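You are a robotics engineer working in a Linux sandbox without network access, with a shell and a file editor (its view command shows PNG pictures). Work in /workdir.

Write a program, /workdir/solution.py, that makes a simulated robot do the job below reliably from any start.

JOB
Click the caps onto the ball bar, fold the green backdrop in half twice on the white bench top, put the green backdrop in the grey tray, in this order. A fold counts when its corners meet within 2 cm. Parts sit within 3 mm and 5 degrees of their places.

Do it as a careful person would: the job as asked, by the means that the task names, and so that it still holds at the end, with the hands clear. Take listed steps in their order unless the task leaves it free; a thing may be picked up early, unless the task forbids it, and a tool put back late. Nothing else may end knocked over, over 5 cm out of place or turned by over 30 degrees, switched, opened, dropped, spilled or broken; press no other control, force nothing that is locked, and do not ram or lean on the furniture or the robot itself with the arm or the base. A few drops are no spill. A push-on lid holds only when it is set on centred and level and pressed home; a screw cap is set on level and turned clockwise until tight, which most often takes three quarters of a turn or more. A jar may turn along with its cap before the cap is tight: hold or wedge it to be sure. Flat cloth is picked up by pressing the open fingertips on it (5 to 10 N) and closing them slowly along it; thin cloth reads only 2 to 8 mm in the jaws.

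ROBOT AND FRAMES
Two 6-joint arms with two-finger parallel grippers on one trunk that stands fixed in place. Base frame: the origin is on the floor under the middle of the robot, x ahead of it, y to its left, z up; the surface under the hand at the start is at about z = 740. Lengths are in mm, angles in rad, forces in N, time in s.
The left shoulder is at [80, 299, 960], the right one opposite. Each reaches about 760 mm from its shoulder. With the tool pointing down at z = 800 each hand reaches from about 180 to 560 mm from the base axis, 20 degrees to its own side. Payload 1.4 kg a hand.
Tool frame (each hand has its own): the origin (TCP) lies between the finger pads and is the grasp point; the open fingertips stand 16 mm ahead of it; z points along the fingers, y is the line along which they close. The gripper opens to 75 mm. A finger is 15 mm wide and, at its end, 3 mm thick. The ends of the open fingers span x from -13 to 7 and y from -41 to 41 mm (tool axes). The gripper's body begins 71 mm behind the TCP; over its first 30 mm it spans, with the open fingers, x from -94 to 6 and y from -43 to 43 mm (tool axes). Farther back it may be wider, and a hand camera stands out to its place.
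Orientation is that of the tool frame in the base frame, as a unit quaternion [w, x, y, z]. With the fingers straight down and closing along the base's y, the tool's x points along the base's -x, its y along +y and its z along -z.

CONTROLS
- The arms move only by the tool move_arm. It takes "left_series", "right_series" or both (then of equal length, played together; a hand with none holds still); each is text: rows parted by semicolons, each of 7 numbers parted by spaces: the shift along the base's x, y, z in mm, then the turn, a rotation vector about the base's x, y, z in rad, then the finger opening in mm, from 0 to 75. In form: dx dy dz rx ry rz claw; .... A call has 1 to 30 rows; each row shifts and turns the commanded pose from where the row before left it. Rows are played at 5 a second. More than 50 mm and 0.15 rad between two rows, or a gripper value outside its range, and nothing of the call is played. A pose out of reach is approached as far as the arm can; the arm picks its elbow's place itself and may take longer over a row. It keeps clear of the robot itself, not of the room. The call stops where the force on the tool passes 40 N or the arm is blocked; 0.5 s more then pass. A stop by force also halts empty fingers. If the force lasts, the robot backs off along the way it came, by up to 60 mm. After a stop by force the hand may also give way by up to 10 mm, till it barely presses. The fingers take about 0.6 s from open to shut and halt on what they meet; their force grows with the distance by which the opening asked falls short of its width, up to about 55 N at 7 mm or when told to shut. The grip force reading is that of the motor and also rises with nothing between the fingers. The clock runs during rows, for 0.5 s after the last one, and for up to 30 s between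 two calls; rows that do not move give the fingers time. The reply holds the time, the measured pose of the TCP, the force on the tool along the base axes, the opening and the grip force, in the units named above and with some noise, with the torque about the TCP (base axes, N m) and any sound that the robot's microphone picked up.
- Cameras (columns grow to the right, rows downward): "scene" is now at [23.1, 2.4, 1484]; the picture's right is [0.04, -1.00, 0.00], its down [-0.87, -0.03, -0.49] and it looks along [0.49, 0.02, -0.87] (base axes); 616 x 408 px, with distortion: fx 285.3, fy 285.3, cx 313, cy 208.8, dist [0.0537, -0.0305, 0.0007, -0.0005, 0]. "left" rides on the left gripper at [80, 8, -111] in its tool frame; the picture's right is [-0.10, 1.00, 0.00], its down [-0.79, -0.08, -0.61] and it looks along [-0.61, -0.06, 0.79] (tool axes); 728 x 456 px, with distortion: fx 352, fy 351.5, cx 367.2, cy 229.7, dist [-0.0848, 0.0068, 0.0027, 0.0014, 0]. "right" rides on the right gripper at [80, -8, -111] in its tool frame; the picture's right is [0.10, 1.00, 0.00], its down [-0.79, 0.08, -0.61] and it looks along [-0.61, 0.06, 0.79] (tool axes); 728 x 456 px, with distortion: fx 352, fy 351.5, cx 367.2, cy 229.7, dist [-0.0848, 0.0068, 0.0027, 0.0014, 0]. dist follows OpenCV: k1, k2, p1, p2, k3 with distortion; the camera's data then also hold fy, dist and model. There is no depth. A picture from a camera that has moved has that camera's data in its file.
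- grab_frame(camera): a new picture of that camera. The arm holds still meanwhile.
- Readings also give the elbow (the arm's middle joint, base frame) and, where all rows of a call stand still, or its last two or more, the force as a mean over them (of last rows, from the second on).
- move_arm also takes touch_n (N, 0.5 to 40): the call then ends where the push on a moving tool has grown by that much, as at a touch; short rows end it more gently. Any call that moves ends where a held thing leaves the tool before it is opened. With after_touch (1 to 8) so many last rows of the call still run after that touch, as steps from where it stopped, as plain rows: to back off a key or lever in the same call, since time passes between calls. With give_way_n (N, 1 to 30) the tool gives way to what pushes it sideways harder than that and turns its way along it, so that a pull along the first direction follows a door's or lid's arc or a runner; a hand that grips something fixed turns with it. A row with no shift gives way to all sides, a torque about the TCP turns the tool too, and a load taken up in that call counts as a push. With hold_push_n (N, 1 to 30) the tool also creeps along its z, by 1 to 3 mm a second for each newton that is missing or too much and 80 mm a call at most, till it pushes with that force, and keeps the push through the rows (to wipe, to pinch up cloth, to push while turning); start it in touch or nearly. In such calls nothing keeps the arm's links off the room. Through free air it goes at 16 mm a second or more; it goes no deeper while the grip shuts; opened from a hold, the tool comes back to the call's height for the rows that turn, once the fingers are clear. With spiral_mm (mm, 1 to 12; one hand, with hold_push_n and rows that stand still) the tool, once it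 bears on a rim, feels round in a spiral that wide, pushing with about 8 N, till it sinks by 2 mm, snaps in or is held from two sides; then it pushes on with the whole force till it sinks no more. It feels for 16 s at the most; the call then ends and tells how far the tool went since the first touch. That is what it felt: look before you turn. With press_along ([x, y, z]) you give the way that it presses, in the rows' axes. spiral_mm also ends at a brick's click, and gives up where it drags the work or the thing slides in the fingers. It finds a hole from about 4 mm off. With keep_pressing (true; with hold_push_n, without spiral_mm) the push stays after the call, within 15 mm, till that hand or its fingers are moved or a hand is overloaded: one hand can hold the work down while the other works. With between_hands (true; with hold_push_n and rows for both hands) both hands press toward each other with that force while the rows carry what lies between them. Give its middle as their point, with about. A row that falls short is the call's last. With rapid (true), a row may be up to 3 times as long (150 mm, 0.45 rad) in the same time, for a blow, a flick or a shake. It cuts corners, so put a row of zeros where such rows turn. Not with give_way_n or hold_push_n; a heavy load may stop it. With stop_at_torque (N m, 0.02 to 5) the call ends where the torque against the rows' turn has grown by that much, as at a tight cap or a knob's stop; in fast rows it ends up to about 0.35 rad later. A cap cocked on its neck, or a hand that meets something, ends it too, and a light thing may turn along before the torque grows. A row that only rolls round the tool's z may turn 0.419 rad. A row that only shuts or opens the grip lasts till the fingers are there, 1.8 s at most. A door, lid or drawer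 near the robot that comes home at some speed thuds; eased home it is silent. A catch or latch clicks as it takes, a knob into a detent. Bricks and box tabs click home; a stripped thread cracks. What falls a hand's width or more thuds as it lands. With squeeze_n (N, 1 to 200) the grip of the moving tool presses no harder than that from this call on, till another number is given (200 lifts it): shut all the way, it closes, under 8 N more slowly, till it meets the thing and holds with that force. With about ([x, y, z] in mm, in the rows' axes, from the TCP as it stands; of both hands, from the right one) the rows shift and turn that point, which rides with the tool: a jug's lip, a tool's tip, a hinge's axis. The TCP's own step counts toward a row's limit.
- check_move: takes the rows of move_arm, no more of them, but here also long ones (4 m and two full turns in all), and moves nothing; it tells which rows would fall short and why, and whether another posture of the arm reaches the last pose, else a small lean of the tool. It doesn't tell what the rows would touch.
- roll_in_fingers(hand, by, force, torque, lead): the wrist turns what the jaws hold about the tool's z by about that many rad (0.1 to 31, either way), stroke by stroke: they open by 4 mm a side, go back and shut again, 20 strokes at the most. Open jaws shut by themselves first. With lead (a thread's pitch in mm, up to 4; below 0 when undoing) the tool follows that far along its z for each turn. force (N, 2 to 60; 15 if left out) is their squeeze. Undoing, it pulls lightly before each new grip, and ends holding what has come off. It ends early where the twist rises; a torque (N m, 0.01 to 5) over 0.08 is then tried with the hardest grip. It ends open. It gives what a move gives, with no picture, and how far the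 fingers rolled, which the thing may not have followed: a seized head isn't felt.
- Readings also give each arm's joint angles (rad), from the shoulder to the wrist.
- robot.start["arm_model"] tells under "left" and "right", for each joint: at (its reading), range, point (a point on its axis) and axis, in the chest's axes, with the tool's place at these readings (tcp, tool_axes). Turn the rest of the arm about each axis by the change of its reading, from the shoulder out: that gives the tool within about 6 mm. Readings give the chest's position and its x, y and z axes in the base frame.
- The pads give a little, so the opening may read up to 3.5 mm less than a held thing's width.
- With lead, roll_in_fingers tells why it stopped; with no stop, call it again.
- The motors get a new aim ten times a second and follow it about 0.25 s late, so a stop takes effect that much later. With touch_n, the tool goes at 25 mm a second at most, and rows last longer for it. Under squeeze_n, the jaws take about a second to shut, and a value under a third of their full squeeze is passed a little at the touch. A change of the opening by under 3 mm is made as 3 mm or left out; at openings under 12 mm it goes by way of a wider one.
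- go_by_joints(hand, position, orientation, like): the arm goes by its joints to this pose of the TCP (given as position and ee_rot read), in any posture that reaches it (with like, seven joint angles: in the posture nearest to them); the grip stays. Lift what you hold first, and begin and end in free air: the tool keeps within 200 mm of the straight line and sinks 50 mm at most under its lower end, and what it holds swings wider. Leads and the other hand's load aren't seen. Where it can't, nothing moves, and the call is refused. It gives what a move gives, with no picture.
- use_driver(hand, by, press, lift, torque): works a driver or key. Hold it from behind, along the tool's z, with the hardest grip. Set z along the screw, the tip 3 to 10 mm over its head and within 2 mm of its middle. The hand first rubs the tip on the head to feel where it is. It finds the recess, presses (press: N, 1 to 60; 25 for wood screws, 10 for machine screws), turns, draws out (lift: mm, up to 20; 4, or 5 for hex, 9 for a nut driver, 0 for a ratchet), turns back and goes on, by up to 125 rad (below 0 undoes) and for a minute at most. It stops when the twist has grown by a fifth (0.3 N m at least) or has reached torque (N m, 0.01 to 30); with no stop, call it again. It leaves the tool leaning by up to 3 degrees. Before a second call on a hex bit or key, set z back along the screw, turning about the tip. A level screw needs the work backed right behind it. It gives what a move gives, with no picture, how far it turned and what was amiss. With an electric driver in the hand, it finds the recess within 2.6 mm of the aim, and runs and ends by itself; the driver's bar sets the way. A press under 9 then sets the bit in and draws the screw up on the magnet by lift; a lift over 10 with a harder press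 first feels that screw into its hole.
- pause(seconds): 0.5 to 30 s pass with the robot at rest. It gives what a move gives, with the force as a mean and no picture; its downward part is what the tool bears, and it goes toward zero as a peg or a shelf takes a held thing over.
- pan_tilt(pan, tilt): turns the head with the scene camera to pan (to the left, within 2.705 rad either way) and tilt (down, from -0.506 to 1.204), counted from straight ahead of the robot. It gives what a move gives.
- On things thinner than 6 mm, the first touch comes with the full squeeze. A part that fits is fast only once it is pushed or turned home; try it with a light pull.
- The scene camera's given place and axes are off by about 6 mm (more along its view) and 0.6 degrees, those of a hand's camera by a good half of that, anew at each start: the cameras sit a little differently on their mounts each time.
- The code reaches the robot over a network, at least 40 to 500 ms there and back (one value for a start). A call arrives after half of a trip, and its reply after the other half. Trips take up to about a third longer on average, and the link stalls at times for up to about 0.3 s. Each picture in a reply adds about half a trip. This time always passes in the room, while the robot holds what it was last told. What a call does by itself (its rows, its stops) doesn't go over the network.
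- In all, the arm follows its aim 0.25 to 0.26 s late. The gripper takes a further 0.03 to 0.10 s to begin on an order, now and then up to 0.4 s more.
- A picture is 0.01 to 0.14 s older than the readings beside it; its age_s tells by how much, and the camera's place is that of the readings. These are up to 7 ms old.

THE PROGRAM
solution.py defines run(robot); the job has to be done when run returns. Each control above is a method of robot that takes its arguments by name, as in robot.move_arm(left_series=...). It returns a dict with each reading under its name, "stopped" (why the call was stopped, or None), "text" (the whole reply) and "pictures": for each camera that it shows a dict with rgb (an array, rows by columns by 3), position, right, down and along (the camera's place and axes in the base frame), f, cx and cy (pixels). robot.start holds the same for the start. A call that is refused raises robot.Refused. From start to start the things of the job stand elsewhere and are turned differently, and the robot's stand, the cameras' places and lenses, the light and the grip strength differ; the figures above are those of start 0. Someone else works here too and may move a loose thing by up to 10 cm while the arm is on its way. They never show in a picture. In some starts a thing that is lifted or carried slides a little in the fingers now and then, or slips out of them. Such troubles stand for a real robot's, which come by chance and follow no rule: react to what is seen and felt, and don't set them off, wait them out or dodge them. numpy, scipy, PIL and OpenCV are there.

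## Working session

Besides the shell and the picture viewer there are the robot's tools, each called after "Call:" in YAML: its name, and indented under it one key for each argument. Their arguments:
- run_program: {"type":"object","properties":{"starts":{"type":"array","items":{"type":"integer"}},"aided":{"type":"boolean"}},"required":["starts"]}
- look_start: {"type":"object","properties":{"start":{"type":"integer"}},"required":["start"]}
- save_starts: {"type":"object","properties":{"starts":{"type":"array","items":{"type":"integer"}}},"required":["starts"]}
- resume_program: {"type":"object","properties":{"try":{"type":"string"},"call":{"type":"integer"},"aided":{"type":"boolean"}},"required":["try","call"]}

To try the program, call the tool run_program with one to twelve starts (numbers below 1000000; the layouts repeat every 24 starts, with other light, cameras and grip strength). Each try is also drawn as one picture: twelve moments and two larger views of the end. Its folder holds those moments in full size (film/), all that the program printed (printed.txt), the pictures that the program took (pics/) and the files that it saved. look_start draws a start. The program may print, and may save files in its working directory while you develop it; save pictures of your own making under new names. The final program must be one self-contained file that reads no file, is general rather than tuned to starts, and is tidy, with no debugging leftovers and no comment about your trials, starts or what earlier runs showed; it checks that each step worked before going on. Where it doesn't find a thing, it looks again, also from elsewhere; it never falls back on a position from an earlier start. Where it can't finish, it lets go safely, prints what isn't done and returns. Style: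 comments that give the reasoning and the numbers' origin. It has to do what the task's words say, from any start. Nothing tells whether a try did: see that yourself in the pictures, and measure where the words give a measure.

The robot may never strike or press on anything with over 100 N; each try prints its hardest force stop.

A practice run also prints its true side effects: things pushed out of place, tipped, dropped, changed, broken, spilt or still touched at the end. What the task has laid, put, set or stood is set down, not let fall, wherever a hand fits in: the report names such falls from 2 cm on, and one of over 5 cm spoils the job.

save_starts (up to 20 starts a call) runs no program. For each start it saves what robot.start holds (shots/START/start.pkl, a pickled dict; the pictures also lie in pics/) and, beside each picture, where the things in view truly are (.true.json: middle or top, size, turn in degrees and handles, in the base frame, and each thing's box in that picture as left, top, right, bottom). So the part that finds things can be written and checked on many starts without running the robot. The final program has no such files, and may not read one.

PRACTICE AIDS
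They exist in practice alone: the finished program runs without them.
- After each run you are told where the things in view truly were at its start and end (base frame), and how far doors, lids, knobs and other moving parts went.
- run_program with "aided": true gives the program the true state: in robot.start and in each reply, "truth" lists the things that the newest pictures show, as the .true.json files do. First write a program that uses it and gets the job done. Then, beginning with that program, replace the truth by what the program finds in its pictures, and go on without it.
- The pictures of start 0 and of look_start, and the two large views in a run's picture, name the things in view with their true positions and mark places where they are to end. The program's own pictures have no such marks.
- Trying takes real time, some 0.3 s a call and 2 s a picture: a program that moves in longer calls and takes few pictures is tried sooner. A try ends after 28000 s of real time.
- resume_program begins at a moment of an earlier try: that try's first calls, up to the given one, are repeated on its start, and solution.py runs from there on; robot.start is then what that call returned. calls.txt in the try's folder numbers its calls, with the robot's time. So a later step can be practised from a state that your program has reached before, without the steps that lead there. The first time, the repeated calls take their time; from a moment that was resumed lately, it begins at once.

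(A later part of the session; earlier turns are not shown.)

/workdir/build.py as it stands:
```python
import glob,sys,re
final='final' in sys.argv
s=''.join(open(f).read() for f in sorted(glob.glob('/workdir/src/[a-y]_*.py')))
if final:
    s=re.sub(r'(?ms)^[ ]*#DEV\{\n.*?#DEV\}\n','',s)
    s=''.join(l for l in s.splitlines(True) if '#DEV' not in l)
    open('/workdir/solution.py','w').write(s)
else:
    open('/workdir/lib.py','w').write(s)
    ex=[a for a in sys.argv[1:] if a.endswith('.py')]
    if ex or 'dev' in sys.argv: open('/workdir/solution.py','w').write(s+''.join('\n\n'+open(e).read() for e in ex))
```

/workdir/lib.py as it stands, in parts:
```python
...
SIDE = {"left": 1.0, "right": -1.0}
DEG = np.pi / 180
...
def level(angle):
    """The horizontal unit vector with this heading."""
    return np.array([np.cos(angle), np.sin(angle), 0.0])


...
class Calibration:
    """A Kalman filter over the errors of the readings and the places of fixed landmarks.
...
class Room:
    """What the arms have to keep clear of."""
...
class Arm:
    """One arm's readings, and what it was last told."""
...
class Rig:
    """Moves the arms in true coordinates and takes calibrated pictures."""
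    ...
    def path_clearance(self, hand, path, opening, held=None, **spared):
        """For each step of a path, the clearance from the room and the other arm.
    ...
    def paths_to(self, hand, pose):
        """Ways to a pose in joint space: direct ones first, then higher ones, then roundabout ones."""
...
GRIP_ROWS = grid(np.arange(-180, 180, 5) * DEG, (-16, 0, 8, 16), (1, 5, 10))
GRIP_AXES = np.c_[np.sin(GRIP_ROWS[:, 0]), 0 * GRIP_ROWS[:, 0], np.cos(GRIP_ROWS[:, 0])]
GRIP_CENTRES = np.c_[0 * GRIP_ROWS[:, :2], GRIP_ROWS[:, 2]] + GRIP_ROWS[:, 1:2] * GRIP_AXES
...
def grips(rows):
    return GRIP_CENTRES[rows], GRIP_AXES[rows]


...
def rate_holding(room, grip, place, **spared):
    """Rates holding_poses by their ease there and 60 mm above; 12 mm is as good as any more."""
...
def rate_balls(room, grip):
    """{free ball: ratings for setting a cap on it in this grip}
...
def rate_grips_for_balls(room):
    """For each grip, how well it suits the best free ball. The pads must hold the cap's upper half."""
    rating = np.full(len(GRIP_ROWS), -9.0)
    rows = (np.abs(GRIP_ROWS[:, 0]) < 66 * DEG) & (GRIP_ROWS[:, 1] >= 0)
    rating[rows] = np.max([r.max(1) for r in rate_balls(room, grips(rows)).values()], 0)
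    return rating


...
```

Call:
run_program:
  starts: [224,220,8,32,56,80,4,28,52,13,15,39]
  aided: true

```text
start 224: the program ran to its end; ended at 147 s after 82 calls; force stops 0; side effects: none; picture: runs/213_start224/film.png
truly, at the start (base frame, mm): sphere cap middle [396.0, 356.0, 759.0], turned -61.0 degrees; sphere cap middle [517.0, 349.0, 759.0], turned 155.0 degrees; sphere cap middle [564.0, 278.0, 759.0], turned 156.0 degrees; sphere cap middle [723.0, 272.0, 759.0], turned 1.0 degrees; green backdrop middle [544.0, -51.0, 741.0], its own corners [[375.0, 124.0, 741.0], [408.0, -254.0, 741.0], [714.0, -226.0, 741.0], [679.0, 150.0, 742.0]], 99% lying open; white bench top top [648.0, -395.0, 740.0], turned -90.0 degrees; tray top [537.0, -461.0, 744.0], turned -85.0 degrees; ball bar middle [533.0, 190.0, 771.0], turned -90.0 degrees; red reject bin middle [110.0, 561.0, 1010.0], turned 0.0 degrees
truly, at the end (base frame, mm): sphere cap middle [568.0, 190.0, 783.0], turned 89.0 degrees; sphere cap middle [496.0, 336.0, 759.0], turned -68.0 degrees; sphere cap middle [564.0, 278.0, 759.0], turned 156.0 degrees; sphere cap middle [723.0, 272.0, 759.0], turned 1.0 degrees; green backdrop middle [544.0, -51.0, 741.0], its own corners [[375.0, 124.0, 741.0], [408.0, -254.0, 741.0], [714.0, -226.0, 741.0], [679.0, 150.0, 742.0]], 99% lying open; white bench top top [648.0, -395.0, 740.0], turned -90.0 degrees; tray top [537.0, -461.0, 744.0], turned -85.0 degrees; ball bar middle [533.0, 190.0, 771.0], turned -90.0 degrees; grey tray middle [537.0, -461.0, 752.0], turned -85.0 degrees

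start 220: the program ran to its end; ended at 512 s after 312 calls; force stops 0; side effects: none; picture: runs/213_start220/film.png
truly, at the start (base frame, mm): sphere cap middle [381.0, 436.0, 759.0], turned -113.0 degrees; sphere cap middle [459.0, 395.0, 759.0], turned 19.0 degrees; sphere cap middle [662.0, 305.0, 759.0], turned 58.0 degrees; sphere cap middle [773.0, 303.0, 759.0], turned 151.0 degrees; green backdrop middle [551.0, 37.0, 741.0], its own corners [[384.0, 213.0, 741.0], [413.0, -165.0, 741.0], [720.0, -139.0, 741.0], [687.0, 237.0, 742.0]], 99% lying open; white bench top top [598.0, -295.0, 740.0], turned -90.0 degrees; tray top [534.0, -341.0, 744.0], turned -90.0 degrees; ball bar middle [483.0, 290.0, 771.0], turned -90.0 degrees
truly, at the end (base frame, mm): sphere cap middle [588.0, 289.0, 783.0], turned -105.0 degrees; sphere cap middle [518.0, 289.0, 783.0], turned -105.0 degrees; sphere cap middle [378.0, 289.0, 783.0], turned 38.0 degrees; sphere cap middle [448.0, 289.0, 783.0], turned -64.0 degrees; green backdrop middle [551.0, 37.0, 741.0], its own corners [[384.0, 213.0, 741.0], [413.0, -165.0, 741.0], [720.0, -139.0, 741.0], [687.0, 237.0, 742.0]], 99% lying open; white bench top top [598.0, -295.0, 740.0], turned -90.0 degrees; tray top [534.0, -341.0, 744.0], turned -90.0 degrees; ball bar middle [483.0, 289.0, 771.0], turned -90.0 degrees; grey tray middle [534.0, -341.0, 752.0], turned -90.0 degrees

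start 8: the program ran to its end; ended at 470 s after 229 calls; force stops 0; side effects: none; picture: runs/213_start8/film.png
truly, at the start (base frame, mm): sphere cap middle [396.0, 356.0, 759.0], turned -61.0 degrees; sphere cap middle [517.0, 349.0, 759.0], turned 155.0 degrees; sphere cap middle [564.0, 278.0, 759.0], turned 156.0 degrees; sphere cap middle [723.0, 272.0, 759.0], turned 1.0 degrees; green backdrop middle [544.0, -51.0, 741.0], its own corners [[375.0, 124.0, 741.0], [408.0, -254.0, 741.0], [714.0, -226.0, 741.0], [679.0, 150.0, 742.0]], 99% lying open; white bench top top [648.0, -395.0, 740.0], turned -90.0 degrees; tray top [537.0, -461.0, 744.0], turned -85.0 degrees; ball bar middle [533.0, 190.0, 771.0], turned -90.0 degrees
truly, at the end (base frame, mm): sphere cap middle [638.0, 190.0, 783.0], turned 119.0 degrees; sphere cap middle [568.0, 190.0, 783.0], turned 110.0 degrees; sphere cap middle [498.0, 190.0, 783.0], turned 91.0 degrees; sphere cap middle [428.0, 190.0, 783.0], turned -98.0 degrees; green backdrop middle [544.0, -51.0, 741.0], its own corners [[375.0, 124.0, 741.0], [408.0, -254.0, 741.0], [714.0, -226.0, 741.0], [679.0, 150.0, 742.0]], 99% lying open; white bench top top [648.0, -395.0, 740.0], turned -90.0 degrees; tray top [537.0, -461.0, 744.0], turned -85.0 degrees; ball bar middle [533.0, 190.0, 771.0], turned -90.0 degrees; red reject bin middle [110.0, 561.0, 1010.0], turned 0.0 degrees; grey tray middle [537.0, -461.0, 752.0], turned -85.0 degrees

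start 32: the program ran to its end; ended at 143 s after 75 calls; force stops 0; side effects: none; picture: runs/213_start32/film.png
truly, at the start (base frame, mm): sphere cap middle [396.0, 356.0, 759.0], turned -61.0 degrees; sphere cap middle [517.0, 349.0, 759.0], turned 155.0 degrees; sphere cap middle [564.0, 278.0, 759.0], turned 156.0 degrees; sphere cap middle [723.0, 272.0, 759.0], turned 1.0 degrees; green backdrop middle [544.0, -51.0, 741.0], its own corners [[375.0, 124.0, 741.0], [408.0, -254.0, 741.0], [714.0, -226.0, 741.0], [679.0, 150.0, 742.0]], 99% lying open; white bench top top [648.0, -395.0, 740.0], turned -90.0 degrees; tray top [537.0, -461.0, 744.0], turned -85.0 degrees; ball bar middle [533.0, 190.0, 771.0], turned -90.0 degrees; red reject bin middle [110.0, 561.0, 1010.0], turned 0.0 degrees
truly, at the end (base frame, mm): sphere cap middle [498.0, 190.0, 783.0], turned 176.0 degrees; sphere cap middle [494.0, 337.0, 759.0], turned -68.0 degrees; sphere cap middle [564.0, 278.0, 759.0], turned 156.0 degrees; sphere cap middle [723.0, 272.0, 759.0], turned 1.0 degrees; green backdrop middle [544.0, -51.0, 741.0], its own corners [[375.0, 124.0, 741.0], [408.0, -254.0, 741.0], [714.0, -226.0, 741.0], [679.0, 150.0, 742.0]], 99% lying open; white bench top top [648.0, -395.0, 740.0], turned -90.0 degrees; tray top [537.0, -461.0, 744.0], turned -85.0 degrees; ball bar middle [533.0, 190.0, 771.0], turned -90.0 degrees; grey tray middle [537.0, -461.0, 752.0], turned -85.0 degrees

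start 56: the program ran to its end; ended at 459 s after 261 calls; force stops 0; side effects: none; picture: runs/213_start56/film.png
truly, at the start (base frame, mm): sphere cap middle [396.0, 356.0, 759.0], turned -61.0 degrees; sphere cap middle [517.0, 349.0, 759.0], turned 155.0 degrees; sphere cap middle [564.0, 278.0, 759.0], turned 156.0 degrees; sphere cap middle [723.0, 272.0, 759.0], turned 1.0 degrees; green backdrop middle [544.0, -51.0, 741.0], its own corners [[375.0, 124.0, 741.0], [408.0, -254.0, 741.0], [714.0, -226.0, 741.0], [679.0, 150.0, 742.0]], 99% lying open; white bench top top [648.0, -395.0, 740.0], turned -90.0 degrees; tray top [537.0, -461.0, 744.0], turned -85.0 degrees; ball bar middle [533.0, 190.0, 771.0], turned -90.0 degrees; red reject bin middle [110.0, 561.0, 1010.0], turned 0.0 degrees
truly, at the end (base frame, mm): sphere cap middle [428.0, 190.0, 783.0], turned 175.0 degrees; sphere cap middle [568.0, 190.0, 783.0], turned -70.0 degrees; sphere cap middle [498.0, 190.0, 783.0], turned -97.0 degrees; sphere cap middle [638.0, 190.0, 783.0], turned 124.0 degrees; green backdrop middle [544.0, -51.0, 741.0], its own corners [[375.0, 124.0, 741.0], [408.0, -254.0, 741.0], [714.0, -226.0, 741.0], [679.0, 150.0, 742.0]], 99% lying open; white bench top top [648.0, -395.0, 740.0], turned -90.0 degrees; tray top [537.0, -461.0, 744.0], turned -85.0 degrees; ball bar middle [533.0, 190.0, 771.0], turned -90.0 degrees; red reject bin middle [110.0, 561.0, 1010.0], turned 0.0 degrees

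start 80: the program ran to its end; ended at 769 s after 503 calls; force stops 0; side effects: none; picture: runs/213_start80/film.png
truly, at the start (base frame, mm): sphere cap middle [396.0, 356.0, 759.0], turned -61.0 degrees; sphere cap middle [517.0, 349.0, 759.0], turned 155.0 degrees; sphere cap middle [564.0, 278.0, 759.0], turned 156.0 degrees; sphere cap middle [723.0, 272.0, 759.0], turned 1.0 degrees; green backdrop middle [544.0, -51.0, 741.0], its own corners [[375.0, 124.0, 741.0], [408.0, -254.0, 741.0], [714.0, -226.0, 741.0], [679.0, 150.0, 742.0]], 99% lying open; white bench top top [648.0, -395.0, 740.0], turned -90.0 degrees; tray top [537.0, -461.0, 744.0], turned -85.0 degrees; ball bar middle [533.0, 190.0, 771.0], turned -90.0 degrees; red reject bin middle [110.0, 561.0, 1010.0], turned 0.0 degrees
truly, at the end (base frame, mm): sphere cap middle [428.0, 190.0, 783.0], turned 176.0 degrees; sphere cap middle [568.0, 190.0, 783.0], turned -96.0 degrees; sphere cap middle [498.0, 190.0, 783.0], turned -98.0 degrees; sphere cap middle [534.0, 302.0, 759.0], turned -88.0 degrees; green backdrop middle [544.0, -51.0, 741.0], its own corners [[375.0, 124.0, 741.0], [408.0, -254.0, 741.0], [714.0, -226.0, 741.0], [679.0, 150.0, 742.0]], 99% lying open; white bench top top [648.0, -395.0, 740.0], turned -90.0 degrees; tray top [537.0, -461.0, 744.0], turned -85.0 degrees; ball bar middle [533.0, 190.0, 771.0], turned -90.0 degrees

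start 4: the program ran to its end; ended at 418 s after 235 calls; force stops 0; side effects: none; picture: runs/213_start4/film.png
truly, at the start (base frame, mm): sphere cap middle [381.0, 436.0, 759.0], turned -113.0 degrees; sphere cap middle [459.0, 395.0, 759.0], turned 19.0 degrees; sphere cap middle [662.0, 305.0, 759.0], turned 58.0 degrees; sphere cap middle [773.0, 303.0, 759.0], turned 151.0 degrees; green backdrop middle [551.0, 37.0, 741.0], its own corners [[384.0, 213.0, 741.0], [413.0, -165.0, 741.0], [720.0, -139.0, 741.0], [687.0, 237.0, 742.0]], 99% lying open; white bench top top [598.0, -295.0, 740.0], turned -90.0 degrees; tray top [534.0, -341.0, 744.0], turned -90.0 degrees; ball bar middle [483.0, 290.0, 771.0], turned -90.0 degrees
truly, at the end (base frame, mm): sphere cap middle [588.0, 290.0, 783.0], turned -106.0 degrees; sphere cap middle [448.0, 290.0, 783.0], turned 95.0 degrees; sphere cap middle [518.0, 290.0, 783.0], turned -79.0 degrees; sphere cap middle [378.0, 290.0, 783.0], turned 74.0 degrees; green backdrop middle [551.0, 37.0, 741.0], its own corners [[384.0, 213.0, 741.0], [413.0, -165.0, 741.0], [720.0, -139.0, 741.0], [687.0, 237.0, 742.0]], 99% lying open; white bench top top [598.0, -295.0, 740.0], turned -90.0 degrees; tray top [534.0, -341.0, 744.0], turned -90.0 degrees; ball bar middle [483.0, 290.0, 771.0], turned -90.0 degrees; grey tray middle [534.0, -341.0, 752.0], turned -90.0 degrees

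start 28: the program ran to its end; ended at 412 s after 210 calls; force stops 0; side effects: none; picture: runs/213_start28/film.png
truly, at the start (base frame, mm): sphere cap middle [381.0, 436.0, 759.0], turned -113.0 degrees; sphere cap middle [459.0, 395.0, 759.0], turned 19.0 degrees; sphere cap middle [662.0, 305.0, 759.0], turned 58.0 degrees; sphere cap middle [773.0, 303.0, 759.0], turned 151.0 degrees; green backdrop middle [551.0, 37.0, 741.0], its own corners [[384.0, 213.0, 741.0], [413.0, -165.0, 741.0], [720.0, -139.0, 741.0], [687.0, 237.0, 742.0]], 99% lying open; white bench top top [598.0, -295.0, 740.0], turned -90.0 degrees; tray top [534.0, -341.0, 744.0], turned -90.0 degrees; ball bar middle [483.0, 290.0, 771.0], turned -90.0 degrees
truly, at the end (base frame, mm): sphere cap middle [588.0, 290.0, 783.0], turned -106.0 degrees; sphere cap middle [448.0, 290.0, 783.0], turned 94.0 degrees; sphere cap middle [518.0, 290.0, 783.0], turned -91.0 degrees; sphere cap middle [378.0, 290.0, 783.0], turned 91.0 degrees; green backdrop middle [551.0, 37.0, 741.0], its own corners [[384.0, 213.0, 741.0], [413.0, -165.0, 741.0], [720.0, -139.0, 741.0], [687.0, 237.0, 742.0]], 99% lying open; white bench top top [598.0, -295.0, 740.0], turned -90.0 degrees; tray top [534.0, -341.0, 744.0], turned -90.0 degrees; ball bar middle [483.0, 290.0, 771.0], turned -90.0 degrees; grey tray middle [534.0, -341.0, 752.0], turned -90.0 degrees

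start 52: the program ran to its end; ended at 410 s after 210 calls; force stops 0; side effects: none; picture: runs/213_start52/film.png
truly, at the start (base frame, mm): sphere cap middle [381.0, 436.0, 759.0], turned -113.0 degrees; sphere cap middle [459.0, 395.0, 759.0], turned 19.0 degrees; sphere cap middle [662.0, 306.0, 759.0], turned 58.0 degrees; sphere cap middle [773.0, 304.0, 759.0], turned 151.0 degrees; green backdrop middle [551.0, 37.0, 741.0], its own corners [[384.0, 213.0, 741.0], [413.0, -165.0, 741.0], [720.0, -139.0, 741.0], [687.0, 238.0, 742.0]], 99% lying open; white bench top top [598.0, -295.0, 740.0], turned -90.0 degrees; tray top [534.0, -341.0, 744.0], turned -90.0 degrees; ball bar middle [483.0, 290.0, 771.0], turned -90.0 degrees
truly, at the end (base frame, mm): sphere cap middle [588.0, 290.0, 783.0], turned -105.0 degrees; sphere cap middle [518.0, 290.0, 783.0], turned -78.0 degrees; sphere cap middle [448.0, 290.0, 783.0], turned -79.0 degrees; sphere cap middle [378.0, 290.0, 783.0], turned -54.0 degrees; green backdrop middle [551.0, 37.0, 741.0], its own corners [[384.0, 213.0, 741.0], [413.0, -165.0, 741.0], [720.0, -139.0, 741.0], [687.0, 238.0, 742.0]], 99% lying open; white bench top top [598.0, -295.0, 740.0], turned -90.0 degrees; tray top [534.0, -341.0, 744.0], turned -90.0 degrees; ball bar middle [483.0, 290.0, 771.0], turned -90.0 degrees

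start 13: the program ran to its end; ended at 559 s after 263 calls; force stops 0; side effects: none; picture: runs/213_start13/film.png
truly, at the start (base frame, mm): sphere cap middle [421.0, 440.0, 759.0], turned 102.0 degrees; sphere cap middle [780.0, 318.0, 759.0], turned 35.0 degrees; sphere cap middle [340.0, 428.0, 759.0], turned 155.0 degrees; sphere cap middle [630.0, 377.0, 759.0], turned 15.0 degrees; green backdrop middle [499.0, 43.0, 741.0], its own corners [[338.0, 225.0, 741.0], [354.0, -154.0, 741.0], [662.0, -140.0, 741.0], [642.0, 238.0, 742.0]], 99% lying open; white bench top top [598.0, -295.0, 740.0], turned -90.0 degrees; tray top [487.0, -348.0, 744.0], turned -90.0 degrees; ball bar middle [483.0, 290.0, 771.0], turned -90.0 degrees; grey tray middle [487.0, -348.0, 752.0], turned -90.0 degrees
truly, at the end (base frame, mm): sphere cap middle [588.0, 290.0, 783.0], turned -116.0 degrees; sphere cap middle [378.0, 290.0, 783.0], turned 27.0 degrees; sphere cap middle [518.0, 290.0, 783.0], turned -105.0 degrees; sphere cap middle [448.0, 290.0, 783.0], turned -107.0 degrees; green backdrop middle [499.0, 43.0, 741.0], its own corners [[338.0, 225.0, 741.0], [354.0, -154.0, 741.0], [662.0, -140.0, 741.0], [642.0, 238.0, 742.0]], 99% lying open; white bench top top [598.0, -295.0, 740.0], turned -90.0 degrees; tray top [487.0, -348.0, 744.0], turned -90.0 degrees; ball bar middle [483.0, 290.0, 771.0], turned -90.0 degrees; grey tray middle [487.0, -348.0, 752.0], turned -90.0 degrees

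start 15: the program ran to its end; ended at 562 s after 299 calls; force stops 0; side effects: none; picture: runs/213_start15/film.png
truly, at the start (base frame, mm): sphere cap middle [350.0, 372.0, 759.0], turned -45.0 degrees; sphere cap middle [578.0, 387.0, 759.0], turned 165.0 degrees; sphere cap middle [447.0, 442.0, 759.0], turned 16.0 degrees; sphere cap middle [781.0, 329.0, 759.0], turned -118.0 degrees; green backdrop middle [533.0, 34.0, 741.0], its own corners [[368.0, 212.0, 741.0], [393.0, -166.0, 741.0], [700.0, -145.0, 741.0], [672.0, 233.0, 742.0]], 99% lying open; white bench top top [598.0, -295.0, 740.0], turned -90.0 degrees; tray top [506.0, -340.0, 744.0], turned -98.0 degrees; ball bar middle [483.0, 290.0, 771.0], turned -90.0 degrees
truly, at the end (base frame, mm): sphere cap middle [448.0, 290.0, 783.0], turned -104.0 degrees; sphere cap middle [518.0, 290.0, 783.0], turned -96.0 degrees; sphere cap middle [588.0, 290.0, 783.0], turned 117.0 degrees; sphere cap middle [378.0, 290.0, 783.0], turned 92.0 degrees; green backdrop middle [533.0, 34.0, 741.0], its own corners [[368.0, 212.0, 741.0], [393.0, -166.0, 741.0], [700.0, -145.0, 741.0], [672.0, 233.0, 742.0]], 99% lying open; white bench top top [598.0, -295.0, 740.0], turned -90.0 degrees; tray top [506.0, -340.0, 744.0], turned -98.0 degrees; ball bar middle [483.0, 290.0, 771.0], turned -90.0 degrees; grey tray middle [506.0, -340.0, 752.0], turned -98.0 degrees

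start 39: the program ran to its end; ended at 435 s after 254 calls; force stops 0; side effects: none; picture: runs/213_start39/film.png
truly, at the start (base frame, mm): sphere cap middle [350.0, 372.0, 759.0], turned -45.0 degrees; sphere cap middle [578.0, 387.0, 759.0], turned 165.0 degrees; sphere cap middle [447.0, 442.0, 759.0], turned 16.0 degrees; sphere cap middle [781.0, 329.0, 759.0], turned -118.0 degrees; green backdrop middle [533.0, 34.0, 741.0], its own corners [[368.0, 212.0, 741.0], [393.0, -166.0, 741.0], [700.0, -145.0, 741.0], [672.0, 233.0, 742.0]], 99% lying open; white bench top top [598.0, -295.0, 740.0], turned -90.0 degrees; tray top [506.0, -340.0, 744.0], turned -98.0 degrees; ball bar middle [483.0, 290.0, 771.0], turned -90.0 degrees
truly, at the end (base frame, mm): sphere cap middle [448.0, 290.0, 783.0], turned -74.0 degrees; sphere cap middle [518.0, 290.0, 783.0], turned -98.0 degrees; sphere cap middle [588.0, 289.0, 783.0], turned 22.0 degrees; sphere cap middle [378.0, 290.0, 783.0], turned 120.0 degrees; green backdrop middle [533.0, 34.0, 741.0], its own corners [[368.0, 212.0, 741.0], [393.0, -166.0, 741.0], [700.0, -145.0, 741.0], [672.0, 233.0, 742.0]], 99% lying open; white bench top top [598.0, -295.0, 740.0], turned -90.0 degrees; tray top [506.0, -340.0, 744.0], turned -98.0 degrees; ball bar middle [483.0, 290.0, 771.0], turned -90.0 degrees; grey tray middle [506.0, -340.0, 752.0], turned -98.0 degrees; hexagon post middle [451.0, -546.0, 776.0], turned -90.0 degrees
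```

```bash
cd /workdir && grep -v "^  F\|half\|over\|inspect" runs/213_start224/log.txt | cut -c1-260 | head -24; echo; grep -v "^  F\|half\|over\|inspect" runs/213_start32/log.txt | cut -c1-260 | sed -n 8,20p; echo; grep "survey\|lay\|take\|roll\|STOP\|TIGHT\|SLOW\|above" runs/213_start80/log.txt | cut -c1-200 | sed -n 20,60p
```

```text
  true [[396, 356, 759], [517, 349, 759], [564, 278, 759], [723, 272, 759]]
survey 47.1 set() [[394.0, 358.0, 759.0], [517.0, 350.0, 759.0], [564.0, 280.0, 759.0], [721.0, 275.0, 759.0]] [532.7 192.    0. ]
  take [55.  0.  1.] direct 7.0 pick 5.56952833557124 11.749449142466421
  above [-0.8  1.   1.2] 0.999992489370612
  at t 70.7 [392.2 357.8 763.2] e [-0.2  0.8  0.2] [-0.5 -0.   0.2] F [ 1.  -0.4  3.4] w 58.1 [([396.0, 356.0, 759.0], -61.0, 90)]
  grip [-0.2 -0.4  0.9] 2.279241190043275 0.4954128440366973 -0.1288674962796885 0.9666666666666667
  grip [ 0.3  0.2 -0.6] -1.1382977494514481 0.43119266055045874 -0.14795575242944536 1.0
  REPLY 91.2 ['heard: snap']
  true [[568, 190, 783], [517, 349, 759], [564, 278, 759], [723, 272, 759]]
survey 100.8 {2} [[517.0, 350.0, 759.0], [565.0, 280.0, 759.0], [722.0, 276.0, 759.0]] [532.7 192.1   0. ]
  take [-90.   8.   1.] direct -0.7855424774903106 pick 11.845700616045859 11.850654200214562
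  above [0.1 0.1 0.7] 0.9999993277686257
  at t 128.2 [505.9 355.8 760.9] e [-0.7 -0.5 -1.2] [-0.1  0.3 -0.1] F [-12.4  -0.6   2.7] w 57.7 [([517.0, 349.0, 759.0], 155.0, 90)]
  grip [-1.5 -0.2 -0.6] 1.5670675274843806 0.2571428571428571 0.5322302715319509 0.8819444444444444
  lay (np.float64(7.0), (array([491.6, 341.5, 762. ]), array([0.9, 0.4, 0. ])), np.int64(5))
  laid t 144.7 [481.  343.3 763.7] e [-3.3  6.5  5.1] [0.8 0.7 0.2] F [0.7 0.5 0.8] w 57.7 [([495.0, 338.0, 759.0], -68.0, 90)]
  TIGHT 10.017878186217445 [-20, -19, -24, -24, -22, -25, -23, -3, -23, -3, -10, -18, -20, -20, -24, -24, -25, -26] [-0.1  1.   1.1  1.2  1.6  0.3] [ 0.  -0.2  1.5  1.   1.6  0. ]
STOPPED there is no clear way
  TIGHT 10.017878186217445 [-20, -19, -24, -24, -22, -25, -23, -3, -23, -3, -10, -18, -20, -20, -24, -24, -25, -26] [-0.1  1.   1.1  1.2  1.6  0.3] [ 0.  -0.2  1.5  1.   1.6  0. ]
STOPPED there is no clear way
  TIGHT 10.017878186217445 [-20, -19, -24, -24, -22, -25, -23, -3, -23, -3, -10, -18, -20, -20, -24, -24, -25, -26] [-0.1  1.   1.1  1.2  1.6  0.3] [ 0.  -0.2  1.5  1.   1.6  0. ]
STOPPED there is no clear way
  TIGHT 10.017878186217445 [-20, -19, -24, -24, -22, -25, -23, -3, -23, -3, -10, -18, -20, -20, -24, -24, -25, -26] [-0.1  1.   1.1  1.2  1.6  0.3] [ 0.  -0.2  1.5  1.   1.6  0. ]
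STOPPED there is no clear way

  REPLY 91.1 ['heard: snap']
  true [[498, 190, 783], [517, 349, 759], [564, 278, 759], [723, 272, 759]]
survey 102.4 {1} [[519.0, 347.0, 759.0], [565.0, 278.0, 759.0], [722.0, 273.0, 759.0]] [533.3 190.8   0. ]
  take [-90.   8.   1.] direct -1.3140144475166382 pick 11.84620114494274 11.851132643387501
  above [-0.7  1.4  1. ] 0.9999890628334138
  at t 124.5 [506.3 355.6 760.5] e [-0.4  0.1 -0.6] [0.1 0.1 0.4] F [1.1 0.5 3.4] w 57.6 [([517.0, 349.0, 759.0], 155.0, 90)]
  grip [-2.5 -0.2  0.1] 1.1816894660812076 0.3786407766990291 0.5094124123740975 0.8633879781420765
  lay (np.float64(6.8), (array([492.9, 340.6, 762. ]), array([0.9, 0.4, 0. ])), np.int64(5))
  laid t 140.1 [478.5 342.3 761.9] e [-4.4  7.   3.4] [0.7 1.1 0.3] F [-0.3  0.4 -0.5] w 57.6 [([493.0, 338.0, 759.0], -68.0, 90)]
  TIGHT 9.413117337021845 [-19, -18, -21, -20, -23, -21, -18, 1, -18, -8, -17, -14, -19, -19, -21, -21, -25, -22] [-0.1  0.9  1.1  1.1  1.6  0.3] [ 0.  -0.2  1.5  1.   1.6  0. ]
STOPPED there is no clear way
  TIGHT 9.413117337021845 [-19, -18, -21, -20, -23, -21, -18, 1, -18, -8, -17, -14, -19, -19, -21, -21, -25, -22] [-0.1  0.9  1.1  1.1  1.6  0.3] [ 0.  -0.2  1.5  1.   1.6  0. ]
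STOPPED there is no clear way

survey 266.6 {0, 1, 2} [[529.0, 344.0, 759.0]] [532.3 189.7  -0. ]
  take [95.  0.  1.] direct -9.0 pick 11.62085599583502 11.811090727460455
  above [ 0.2  0.2 -1.4] 0.999989624456494
  lay (np.float64(6.837015266192638), (array([532.6, 304.4, 762. ]), array([0., 1., 0.])), np.int64(13))
survey 302.1 {0, 1, 2} [[536.0, 305.0, 759.0]] [531.1 190.3  -0. ]
  take [-90.   0.   1.] direct 4.091782341176379 pick 11.380916651082233 11.557509498117048
  above [-0.1 -0.5 -0.5] 0.9999836660992186
  lay (np.float64(6.893944421001725), (array([532.6, 304.4, 762. ]), array([1., 0., 0.])), np.int64(4))
survey 337.8 {0, 1, 2} [[534.0, 304.0, 759.0]] [531.2 190.   -0. ]
  take [-85.   0.   1.] direct 4.158161629585141 pick 11.996411445001598 11.996816896096222
  above [-1.3 -0.4  0.1] 0.9999992477385488
  lay (np.float64(6.868443261855025), (array([532.6, 304.4, 762. ]), array([1., 0., 0.])), np.int64(4))
survey 370.5 {0, 1, 2} [[533.0, 304.0, 759.0]] [531.  190.4  -0. ]
  take [-90.   8.   1.] direct 4.160836921572872 pick 11.998599247652344 11.998744626878173
  above [1.1 0.1 0.8] 0.999999953804907
  lay (np.float64(6.864162178407461), (array([532.6, 304.4, 762. ]), array([1., 0., 0.])), np.int64(4))
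survey 404.1 {0, 1, 2} [[534.0, 303.0, 759.0]] [531.2 190.3  -0. ]
  take [-85.   0.   1.] direct 4.179195690213515 pick 11.999398664120438 11.999490306732937
  above [-1.3  0.4 -0.1] 0.9999997769469958
  lay (np.float64(6.858298209705083), (array([532.6, 304.4, 762. ]), array([1., 0., 0.])), np.int64(4))
survey 436.0 {0, 1, 2} [[533.0, 304.0, 759.0]] [531.2 190.4  -0. ]
  take [-85.   0.   1.] direct 4.164107530436541 pick 11.997376040210488 11.997671749681112
  above [-0.6 -0.4  0.3] 0.9999999101223269
  lay (np.float64(6.8601606560124235), (array([532.6, 304.4, 762. ]), array([1., 0., 0.])), np.int64(4))
survey 467.5 {0, 1, 2} [[534.0, 304.0, 759.0]] [531.2 190.5  -0. ]
  take [-85.   0.   1.] direct 4.182630367427823 pick 11.993845591589393 11.99453963519526
  above [-0.8  0.3 -0. ] 0.9999983470852951
  lay (np.float64(6.859794628414396), (array([532.6, 304.4, 762. ]), array([1., 0., 0.])), np.int64(4))
survey 499.0 {0, 1, 2} [[533.0, 304.0, 759.0]] [531.2 190.5  -0. ]
  take [-85.   0.   1.] direct 4.184714391710316 pick 11.997648114978036 11.997912773116699
  above [-0.5  0.5  0.6] 0.9999971034003721
  lay (np.float64(6.858048248130675), (array([532.6, 304.4, 762. ]), array([1., 0., 0.])), np.int64(4))
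survey 530.7 {0, 1, 2} [[533.0, 304.0, 759.0]] [531.2 190.5  -0. ]
  take [-85.   0.   1.] direct 4.198157326347834 pick 11.995736647121257 11.996219065068962
  above [-2.1  0.4  0.6] 0.9999968450186085
  lay (np.float64(6.849378842403374), (array([532.6, 304.4, 762. ]), array([1., 0., 0.])), np.int64(4))
survey 564.0 {0, 1, 2} [[534.0, 305.0, 759.0]] [531.  190.6  -0. ]
  take [-85.   0.   1.] direct 4.195068325755191 pick 11.998251588012383 11.998448440766209
  above [-0.2 -0.   0.9] 0.9999997602188895
  lay (np.float64(6.852312807763025), (array([532.6, 304.4, 762. ]), array([1., 0., 0.])), np.int64(4))
survey 598.2 {0, 1, 2} [[534.0, 304.0, 759.0]] [531.  190.6  -0. ]
```

```bash
cd /workdir && python3 build.py && cat > t71.py <<'E'
from lib import *
import pickle,sys
np.set_printoptions(precision=1,suppress=True,linewidth=190)
def load(path):
    d=pickle.load(open(path,'rb'));rig=Rig.__new__(Rig);rig.calibration=Calibration();rig.calibration.__dict__.update(d[0])
    rig.room=Room(rig.calibration);rig.room.__dict__.update(pickle.load(open(path+'.room','rb')))
    rig.arms={}
    for h in SIDE:
        a=Arm.__new__(Arm);a.__dict__.update(d[1][h]);a.calibration=rig.calibration;rig.arms[h]=a
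    rig.more=d[2];rig.allows=lambda *a:True;return rig
if __name__=='__main__':
    rig=load('runs/213_start224/tight.pkl');hand,pose,op,held=rig.more['goal']
    for k,p in enumerate(rig.paths_to(hand,pose)):
        if k in(0,6,7,9):print(k,rig.path_clearance(hand,p,58).round());print('   q0',np.array(p)[:,0].round(2).tolist());print('   q1',np.array(p)[:,1].round(2).tolist())
    for s in (8,32,56,80,224):
        rig=load(f'runs/213_start{s}/caps1.pkl');room=rig.room;room.caps=[]
        rows=(np.abs(GRIP_ROWS[:,0])<66*DEG)&(GRIP_ROWS[:,1]>=0)
        for capped in (set(),{2},{0,1,2}):
            room.capped=capped;r=rate_balls(room,grips(rows));print(s,capped,{k:(round(v.max(),1),(GRIP_ROWS[rows][v.max(1).argmax()]/[DEG,1,1]).tolist()) for k,v in r.items()})
E
python3 t71.py
```

```text
0 [ -5. -18. -20. -12.  -5.  -1.   7.  13.  18.  21.  22.  22.  20.  17.  12.  12.]
   q0 [-0.08, -0.07, -0.06, -0.06, -0.05, -0.04, -0.03, -0.02, -0.02, -0.01, -0.0, 0.01, 0.02, 0.02, 0.03, 0.03]
   q1 [0.89, 0.81, 0.74, 0.66, 0.58, 0.51, 0.43, 0.35, 0.28, 0.2, 0.13, 0.05, -0.03, -0.1, -0.18, -0.18]
6 [ 28.  34.  12.  27.  52.  77. 102. 126. 120. 110.  99.  86.  72.  56.  38.  19.  -1. -23. -11.   0.  12.  12.]
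   q0 [-0.02, 0.05, 0.11, 0.12, 0.13, 0.14, 0.14, 0.15, 0.16, 0.17, 0.18, 0.18, 0.19, 0.2, 0.21, 0.22, 0.22, 0.23, 0.16, 0.1, 0.03, 0.03]
   q1 [0.96, 0.96, 0.96, 0.89, 0.81, 0.74, 0.66, 0.58, 0.51, 0.43, 0.35, 0.28, 0.2, 0.13, 0.05, -0.03, -0.1, -0.18, -0.18, -0.18, -0.18, -0.18]
7 [ 28.  34.  12.  31.  59.  88. 117. 129. 121. 111. 100.  87.  72.  56.  38.  18.  -3.   3.   9.  16.  15.  14.  13.  12.  12.]
   q0 [-0.02, 0.05, 0.11, 0.12, 0.13, 0.14, 0.15, 0.16, 0.16, 0.17, 0.18, 0.19, 0.2, 0.21, 0.21, 0.22, 0.23, 0.16, 0.1, 0.03, 0.03, 0.03, 0.03, 0.03, 0.03]
   q1 [0.96, 0.96, 0.96, 0.89, 0.81, 0.74, 0.66, 0.59, 0.51, 0.44, 0.36, 0.29, 0.21, 0.14, 0.06, -0.02, -0.09, -0.09, -0.09, -0.09, -0.11, -0.14, -0.16, -0.18, -0.18]
9 [  8.  -2.  54.  56.  43.  69.  97. 125. 128. 121. 113. 102.  89.  74.  57.  39.  19.  -3.   3.   9.  16.  15.  14.  13.  12.  12.]
   q0 [-0.09, -0.09, -0.02, 0.05, 0.11, 0.12, 0.13, 0.14, 0.15, 0.16, 0.17, 0.18, 0.19, 0.19, 0.2, 0.21, 0.22, 0.23, 0.16, 0.1, 0.03, 0.03, 0.03, 0.03, 0.03, 0.03]
   q1 [0.95, 0.93, 0.93, 0.93, 0.93, 0.85, 0.78, 0.7, 0.62, 0.54, 0.46, 0.38, 0.3, 0.22, 0.15, 0.07, -0.01, -0.09, -0.09, -0.09, -0.09, -0.11, -0.14, -0.16, -0.18, -0.18]
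8 set() {3: (np.float64(12.0), [40.0, 16.0, 5.0]), 2: (np.float64(7.0), [-55.0, 16.0, 1.0]), 1: (np.float64(6.8), [-55.0, 16.0, 1.0]), 0: (np.float64(6.6), [-55.0, 16.0, 1.0])}
8 {2} {3: (np.float64(12.0), [40.0, 16.0, 5.0]), 1: (np.float64(7.0), [-55.0, 16.0, 1.0]), 0: (np.float64(6.8), [-55.0, 16.0, 1.0])}
8 {0, 1, 2} {3: (np.float64(12.0), [40.0, 16.0, 10.0])}
32 set() {3: (np.float64(12.0), [40.0, 16.0, 5.0]), 2: (np.float64(7.0), [-55.0, 16.0, 1.0]), 1: (np.float64(6.8), [-55.0, 16.0, 1.0]), 0: (np.float64(6.6), [-55.0, 16.0, 1.0])}
32 {2} {3: (np.float64(12.0), [40.0, 16.0, 5.0]), 1: (np.float64(7.0), [-55.0, 16.0, 1.0]), 0: (np.float64(6.8), [-55.0, 16.0, 1.0])}
32 {0, 1, 2} {3: (np.float64(12.0), [40.0, 16.0, 10.0])}
56 set() {3: (np.float64(12.0), [40.0, 16.0, 5.0]), 2: (np.float64(7.0), [-55.0, 16.0, 1.0]), 1: (np.float64(6.8), [-55.0, 16.0, 1.0]), 0: (np.float64(6.6), [-55.0, 16.0, 1.0])}
56 {2} {3: (np.float64(12.0), [40.0, 16.0, 5.0]), 1: (np.float64(7.0), [-55.0, 16.0, 1.0]), 0: (np.float64(6.8), [-55.0, 16.0, 1.0])}
56 {0, 1, 2} {3: (np.float64(12.0), [40.0, 16.0, 10.0])}
80 set() {3: (np.float64(12.0), [40.0, 16.0, 5.0]), 2: (np.float64(7.0), [-55.0, 16.0, 1.0]), 1: (np.float64(6.8), [-55.0, 16.0, 1.0]), 0: (np.float64(6.6), [-55.0, 16.0, 1.0])}
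80 {2} {3: (np.float64(12.0), [40.0, 16.0, 5.0]), 1: (np.float64(7.0), [-55.0, 16.0, 1.0]), 0: (np.float64(6.8), [-55.0, 16.0, 1.0])}
80 {0, 1, 2} {3: (np.float64(12.0), [40.0, 16.0, 10.0])}
224 set() {3: (np.float64(12.0), [40.0, 16.0, 5.0]), 2: (np.float64(7.0), [-55.0, 16.0, 1.0]), 1: (np.float64(6.8), [-55.0, 16.0, 1.0]), 0: (np.float64(6.6), [-55.0, 16.0, 1.0])}
224 {2} {3: (np.float64(12.0), [40.0, 16.0, 5.0]), 1: (np.float64(7.0), [-55.0, 16.0, 1.0]), 0: (np.float64(6.8), [-55.0, 16.0, 1.0])}
224 {0, 1, 2} {3: (np.float64(12.0), [40.0, 16.0, 10.0])}
```

```bash
cd /workdir && cat > t72.py <<'E'
from t71 import *
rig=load('runs/213_start80/caps10.pkl');room=rig.room;print(room.caps,room.capped)
cap=room.caps[0];rb=rate_grips_for_balls(room)
print([( (GRIP_ROWS[k]/[DEG,1,1]).round().tolist(),round(rb[k],1)) for k in np.where((rb>3)&(GRIP_ROWS[:,2]==1))[0]])
for ang in (-6,-3,0,3,6,180):
    c=(cap[0],level(ang*DEG));room.caps=[c]
    picks=rate_holding(room,(GRIP_CENTRES,GRIP_AXES),c,cap=c);d=np.minimum(picks.max(1),rb);k=d.argmax()
    print(ang,round(d[k],2),GRIP_ROWS[k]/[DEG,1,1],picks[k].max(),rb[k])
E
python3 t72.py; grep -A8 "survey 337" runs/213_start80/log.txt | cut -c1-250;  grep "survey\|lay\|take\|roll\|STOP\|TIGHT\|SLOW" runs/213_start80/log.txt | cut -c1-160 | sed -n 1,16p
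```

```text
[(array([533.5, 303.3, 759. ]), array([1., 0., 0.]))] {0, 1, 2}
[([-35.0, 16.0, 1.0], np.float64(3.6)), ([-30.0, 16.0, 1.0], np.float64(3.8)), ([30.0, 0.0, 1.0], np.float64(12.0)), ([30.0, 8.0, 1.0], np.float64(10.6)), ([30.0, 16.0, 1.0], np.float64(8.6)), ([35.0, 0.0, 1.0], np.float64(11.5)), ([35.0, 8.0, 1.0], np.float64(12.0)), ([35.0, 16.0, 1.0], np.float64(12.0)), ([40.0, 0.0, 1.0], np.float64(8.6)), ([40.0, 8.0, 1.0], np.float64(11.9)), ([40.0, 16.0, 1.0], np.float64(12.0)), ([45.0, 0.0, 1.0], np.float64(4.1)), ([45.0, 8.0, 1.0], np.float64(10.3)), ([45.0, 16.0, 1.0], np.float64(11.9)), ([50.0, 0.0, 1.0], np.float64(3.4)), ([50.0, 8.0, 1.0], np.float64(6.8)), ([50.0, 16.0, 1.0], np.float64(11.9)), ([55.0, 8.0, 1.0], np.float64(3.8)), ([55.0, 16.0, 1.0], np.float64(8.8)), ([60.0, 8.0, 1.0], np.float64(5.7)), ([60.0, 16.0, 1.0], np.float64(5.8)), ([65.0, 16.0, 1.0], np.float64(6.1))]
-6 4.16 [-40.   8.  10.] 11.784115738199498 4.164596518354231
-3 4.16 [-40.   8.  10.] 11.797418611408817 4.164596518354231
0 4.16 [-40.   8.  10.] 11.905397408187065 4.164596518354231
3 4.16 [-40.   8.  10.] 11.893254950064192 4.164596518354231
6 4.16 [-40.   8.  10.] 11.877425323720558 4.164596518354231
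180 -9.0 [ 85. -16.   1.] -2.280222995943843 -9.0
survey 337.8 {0, 1, 2} [[534.0, 304.0, 759.0]] [531.2 190.   -0. ]
  inspect (array([533.5, 303.8, 759.8]), array([ 1., -0.,  0.])) (np.float32(0.97351044), np.float64(1.0)) 0.7292200748649095 1.040983606557377 0.11999999999999997
  take [-85.   0.   1.] direct 4.158161629585141 pick 11.996411445001598 11.996816896096222
  above [-1.3 -0.4  0.1] 0.9999992477385488
  at t 351.2 [531.1 302.7 761.7] e [-0.8 -0.5  0.2] [-0.3  0.2 -0.1] F [1.7 0.3 1.9] w 58.3 [([535.0, 303.0, 759.0], -90.0, 90)]
  grip [-0.6 -0.2  1.2] 1.1471934580874916 0.5047619047619047 0.550382937239937 0.9695121951219512
  lay (np.float64(6.868443261855025), (array([532.6, 304.4, 762. ]), array([1., 0., 0.])), np.int64(4))
  laid t 363.7 [531.5 303.3 760. ] e [-0.  -0.2  0.1] [-0.4  0.1  0.2] F [ 0.4 -1.1  4.2] w 58.0 [([535.0, 303.0, 759.0], -88.0, 89)]
  true [[428, 190, 783], [568, 190, 783], [498, 190, 783], [535, 303, 759]]
survey 39.5 set() [[395.0, 357.0, 759.0], [520.0, 347.0, 759.0], [566.0, 277.0, 759.0], [722.0, 271.0, 759.0]] [532.2 189.3  -0. ]
  take [60.  0. 10.] direct 7.817858520708898 pick 11.373152292400388 11.747721889577653
survey 91.2 {0} [[519.0, 347.0, 759.0], [565.0, 276.0, 759.0], [721.0, 270.0, 759.0]] [532.1 189.3  -0. ]
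  take [-90.   8.   1.] direct -1.205983011732458 pick 11.846112947344258 11.85091847344274
  lay (np.float64(6.8), (array([492.7, 339.5, 762. ]), array([0.9, 0.4, 0. ])), np.int64(5))
  TIGHT 17.538106106511464 [-17, -16, -22, -21, -19, -24, -15, 4, -15, 1, -8, -19, -17, -17, -22, -22, -23, -25] [-0.1  1.   1.   1.2  1.6  0.3] [ 0.  -0.2  1.5
survey 134.6 {0} [[495.0, 346.0, 759.0], [565.0, 279.0, 759.0], [721.0, 273.0, 759.0]] [531.9 191.3  -0. ]
  take [-40.  16.   1.] direct 7.0 pick 7.35739115210186 11.914974202946539
survey 178.6 {0, 2} [[565.0, 278.0, 759.0], [722.0, 272.0, 759.0]] [531.8 190.5  -0. ]
  take [-45.  16.   1.] direct 7.0 pick 11.313130284354653 11.90501286691508
survey 226.6 {0, 1, 2} [[721.0, 272.0, 759.0]] [531.5 190.7  -0. ]
  TIGHT 17.503756066868732 [-11, -16, -10, -15, -18, -18, -15, -15, 4, 4, -12, -14, -12, -16, -12, -16, -20, -21] [ 0.  -0.2  1.5  1.   1.6  0. ] [-0.1  1.   1.
  take [140.   8.  10.] direct -9.0 pick 11.981145369614179 11.981405843665625
  lay (np.float64(4.0), (array([532.7, 339.4, 762. ]), array([-0.7, -0.7,  0. ])), np.int64(14))
survey 266.6 {0, 1, 2} [[529.0, 344.0, 759.0]] [532.3 189.7  -0. ]
  take [95.  0.  1.] direct -9.0 pick 11.62085599583502 11.811090727460455
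```

```bash
cd /workdir && cat > t72.py <<'E'
from t71 import *
rig=load('runs/213_start80/caps10.pkl');room=rig.room
cap=room.caps[0];room.caps=[];rb=rate_grips_for_balls(room)
for p in ([532.6,304.4,759],[533.5,303.3,759],[533.5,303.8,759.8],[535,303,759],[530,306,759]):
  for ang in (-3,0,3):
    c=(np.array(p),level(ang*DEG))
    picks=rate_holding(room,(GRIP_CENTRES,GRIP_AXES),c);d=np.minimum(picks.max(1),rb);k=d.argmax()
    print(p,ang,round(d[k],2),GRIP_ROWS[k]/[DEG,1,1],picks[k].max(),rb[k],picks[k].argmax())
E
python3 t72.py; grep -n "def rate_balls" -A10 src/d_caps.py
```

```text
[532.6, 304.4, 759] -3 10.15 [-55.  16.  10.] 11.801629306739956 10.147586747387722 5
[532.6, 304.4, 759] 0 10.15 [-55.  16.  10.] 11.99723833536023 10.147586747387722 4
[532.6, 304.4, 759] 3 10.15 [-55.  16.  10.] 11.987227312980885 10.147586747387722 4
[533.5, 303.3, 759] -3 10.15 [-55.  16.  10.] 11.80230946701562 10.147586747387722 5
[533.5, 303.3, 759] 0 10.15 [-55.  16.  10.] 11.99793347614504 10.147586747387722 4
[533.5, 303.3, 759] 3 10.15 [-55.  16.  10.] 11.986537786076399 10.147586747387722 4
[533.5, 303.8, 759.8] -3 10.15 [-55.  16.  10.] 11.801996283555985 10.147586747387722 5
[533.5, 303.8, 759.8] 0 10.15 [-55.  16.  10.] 11.997620378739336 10.147586747387722 4
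[533.5, 303.8, 759.8] 3 10.15 [-55.  16.  10.] 11.98685111276111 10.147586747387722 4
[535, 303, 759] -3 10.15 [-55.  16.  10.] 11.802479408171084 10.147586747387722 5
[535, 303, 759] 0 10.15 [-55.  16.  10.] 11.998128490309568 10.147586747387722 4
[535, 303, 759] 3 10.15 [-55.  16.  10.] 11.98635275021003 10.147586747387722 4
[530, 306, 759] -3 10.15 [-55.  16.  10.] 11.800643935818298 10.147586747387722 5
[530, 306, 759] 0 10.15 [-55.  16.  10.] 11.996209012696893 10.147586747387722 4
[530, 306, 759] 3 10.15 [-55.  16.  10.] 11.988239486448515 10.147586747387722 4
65:def rate_balls(room, grip):
66-    """{free ball: ratings for setting a cap on it in this grip}
67-
68-    The hand passes over the near balls on its way to the far ones, so those are served first.
69-    """
70-    free = [k for k in (3, 2, 1, 0) if k not in room.capped]
71-    return {k: np.minimum(rate_holding(room, grip, (room.seat(k), -UP), ball=k), most)
72-            for k, most in zip(free, (12, 7, 6.8, 6.6))}
73-
74-
75-def rate_grips_for_balls(room):
```

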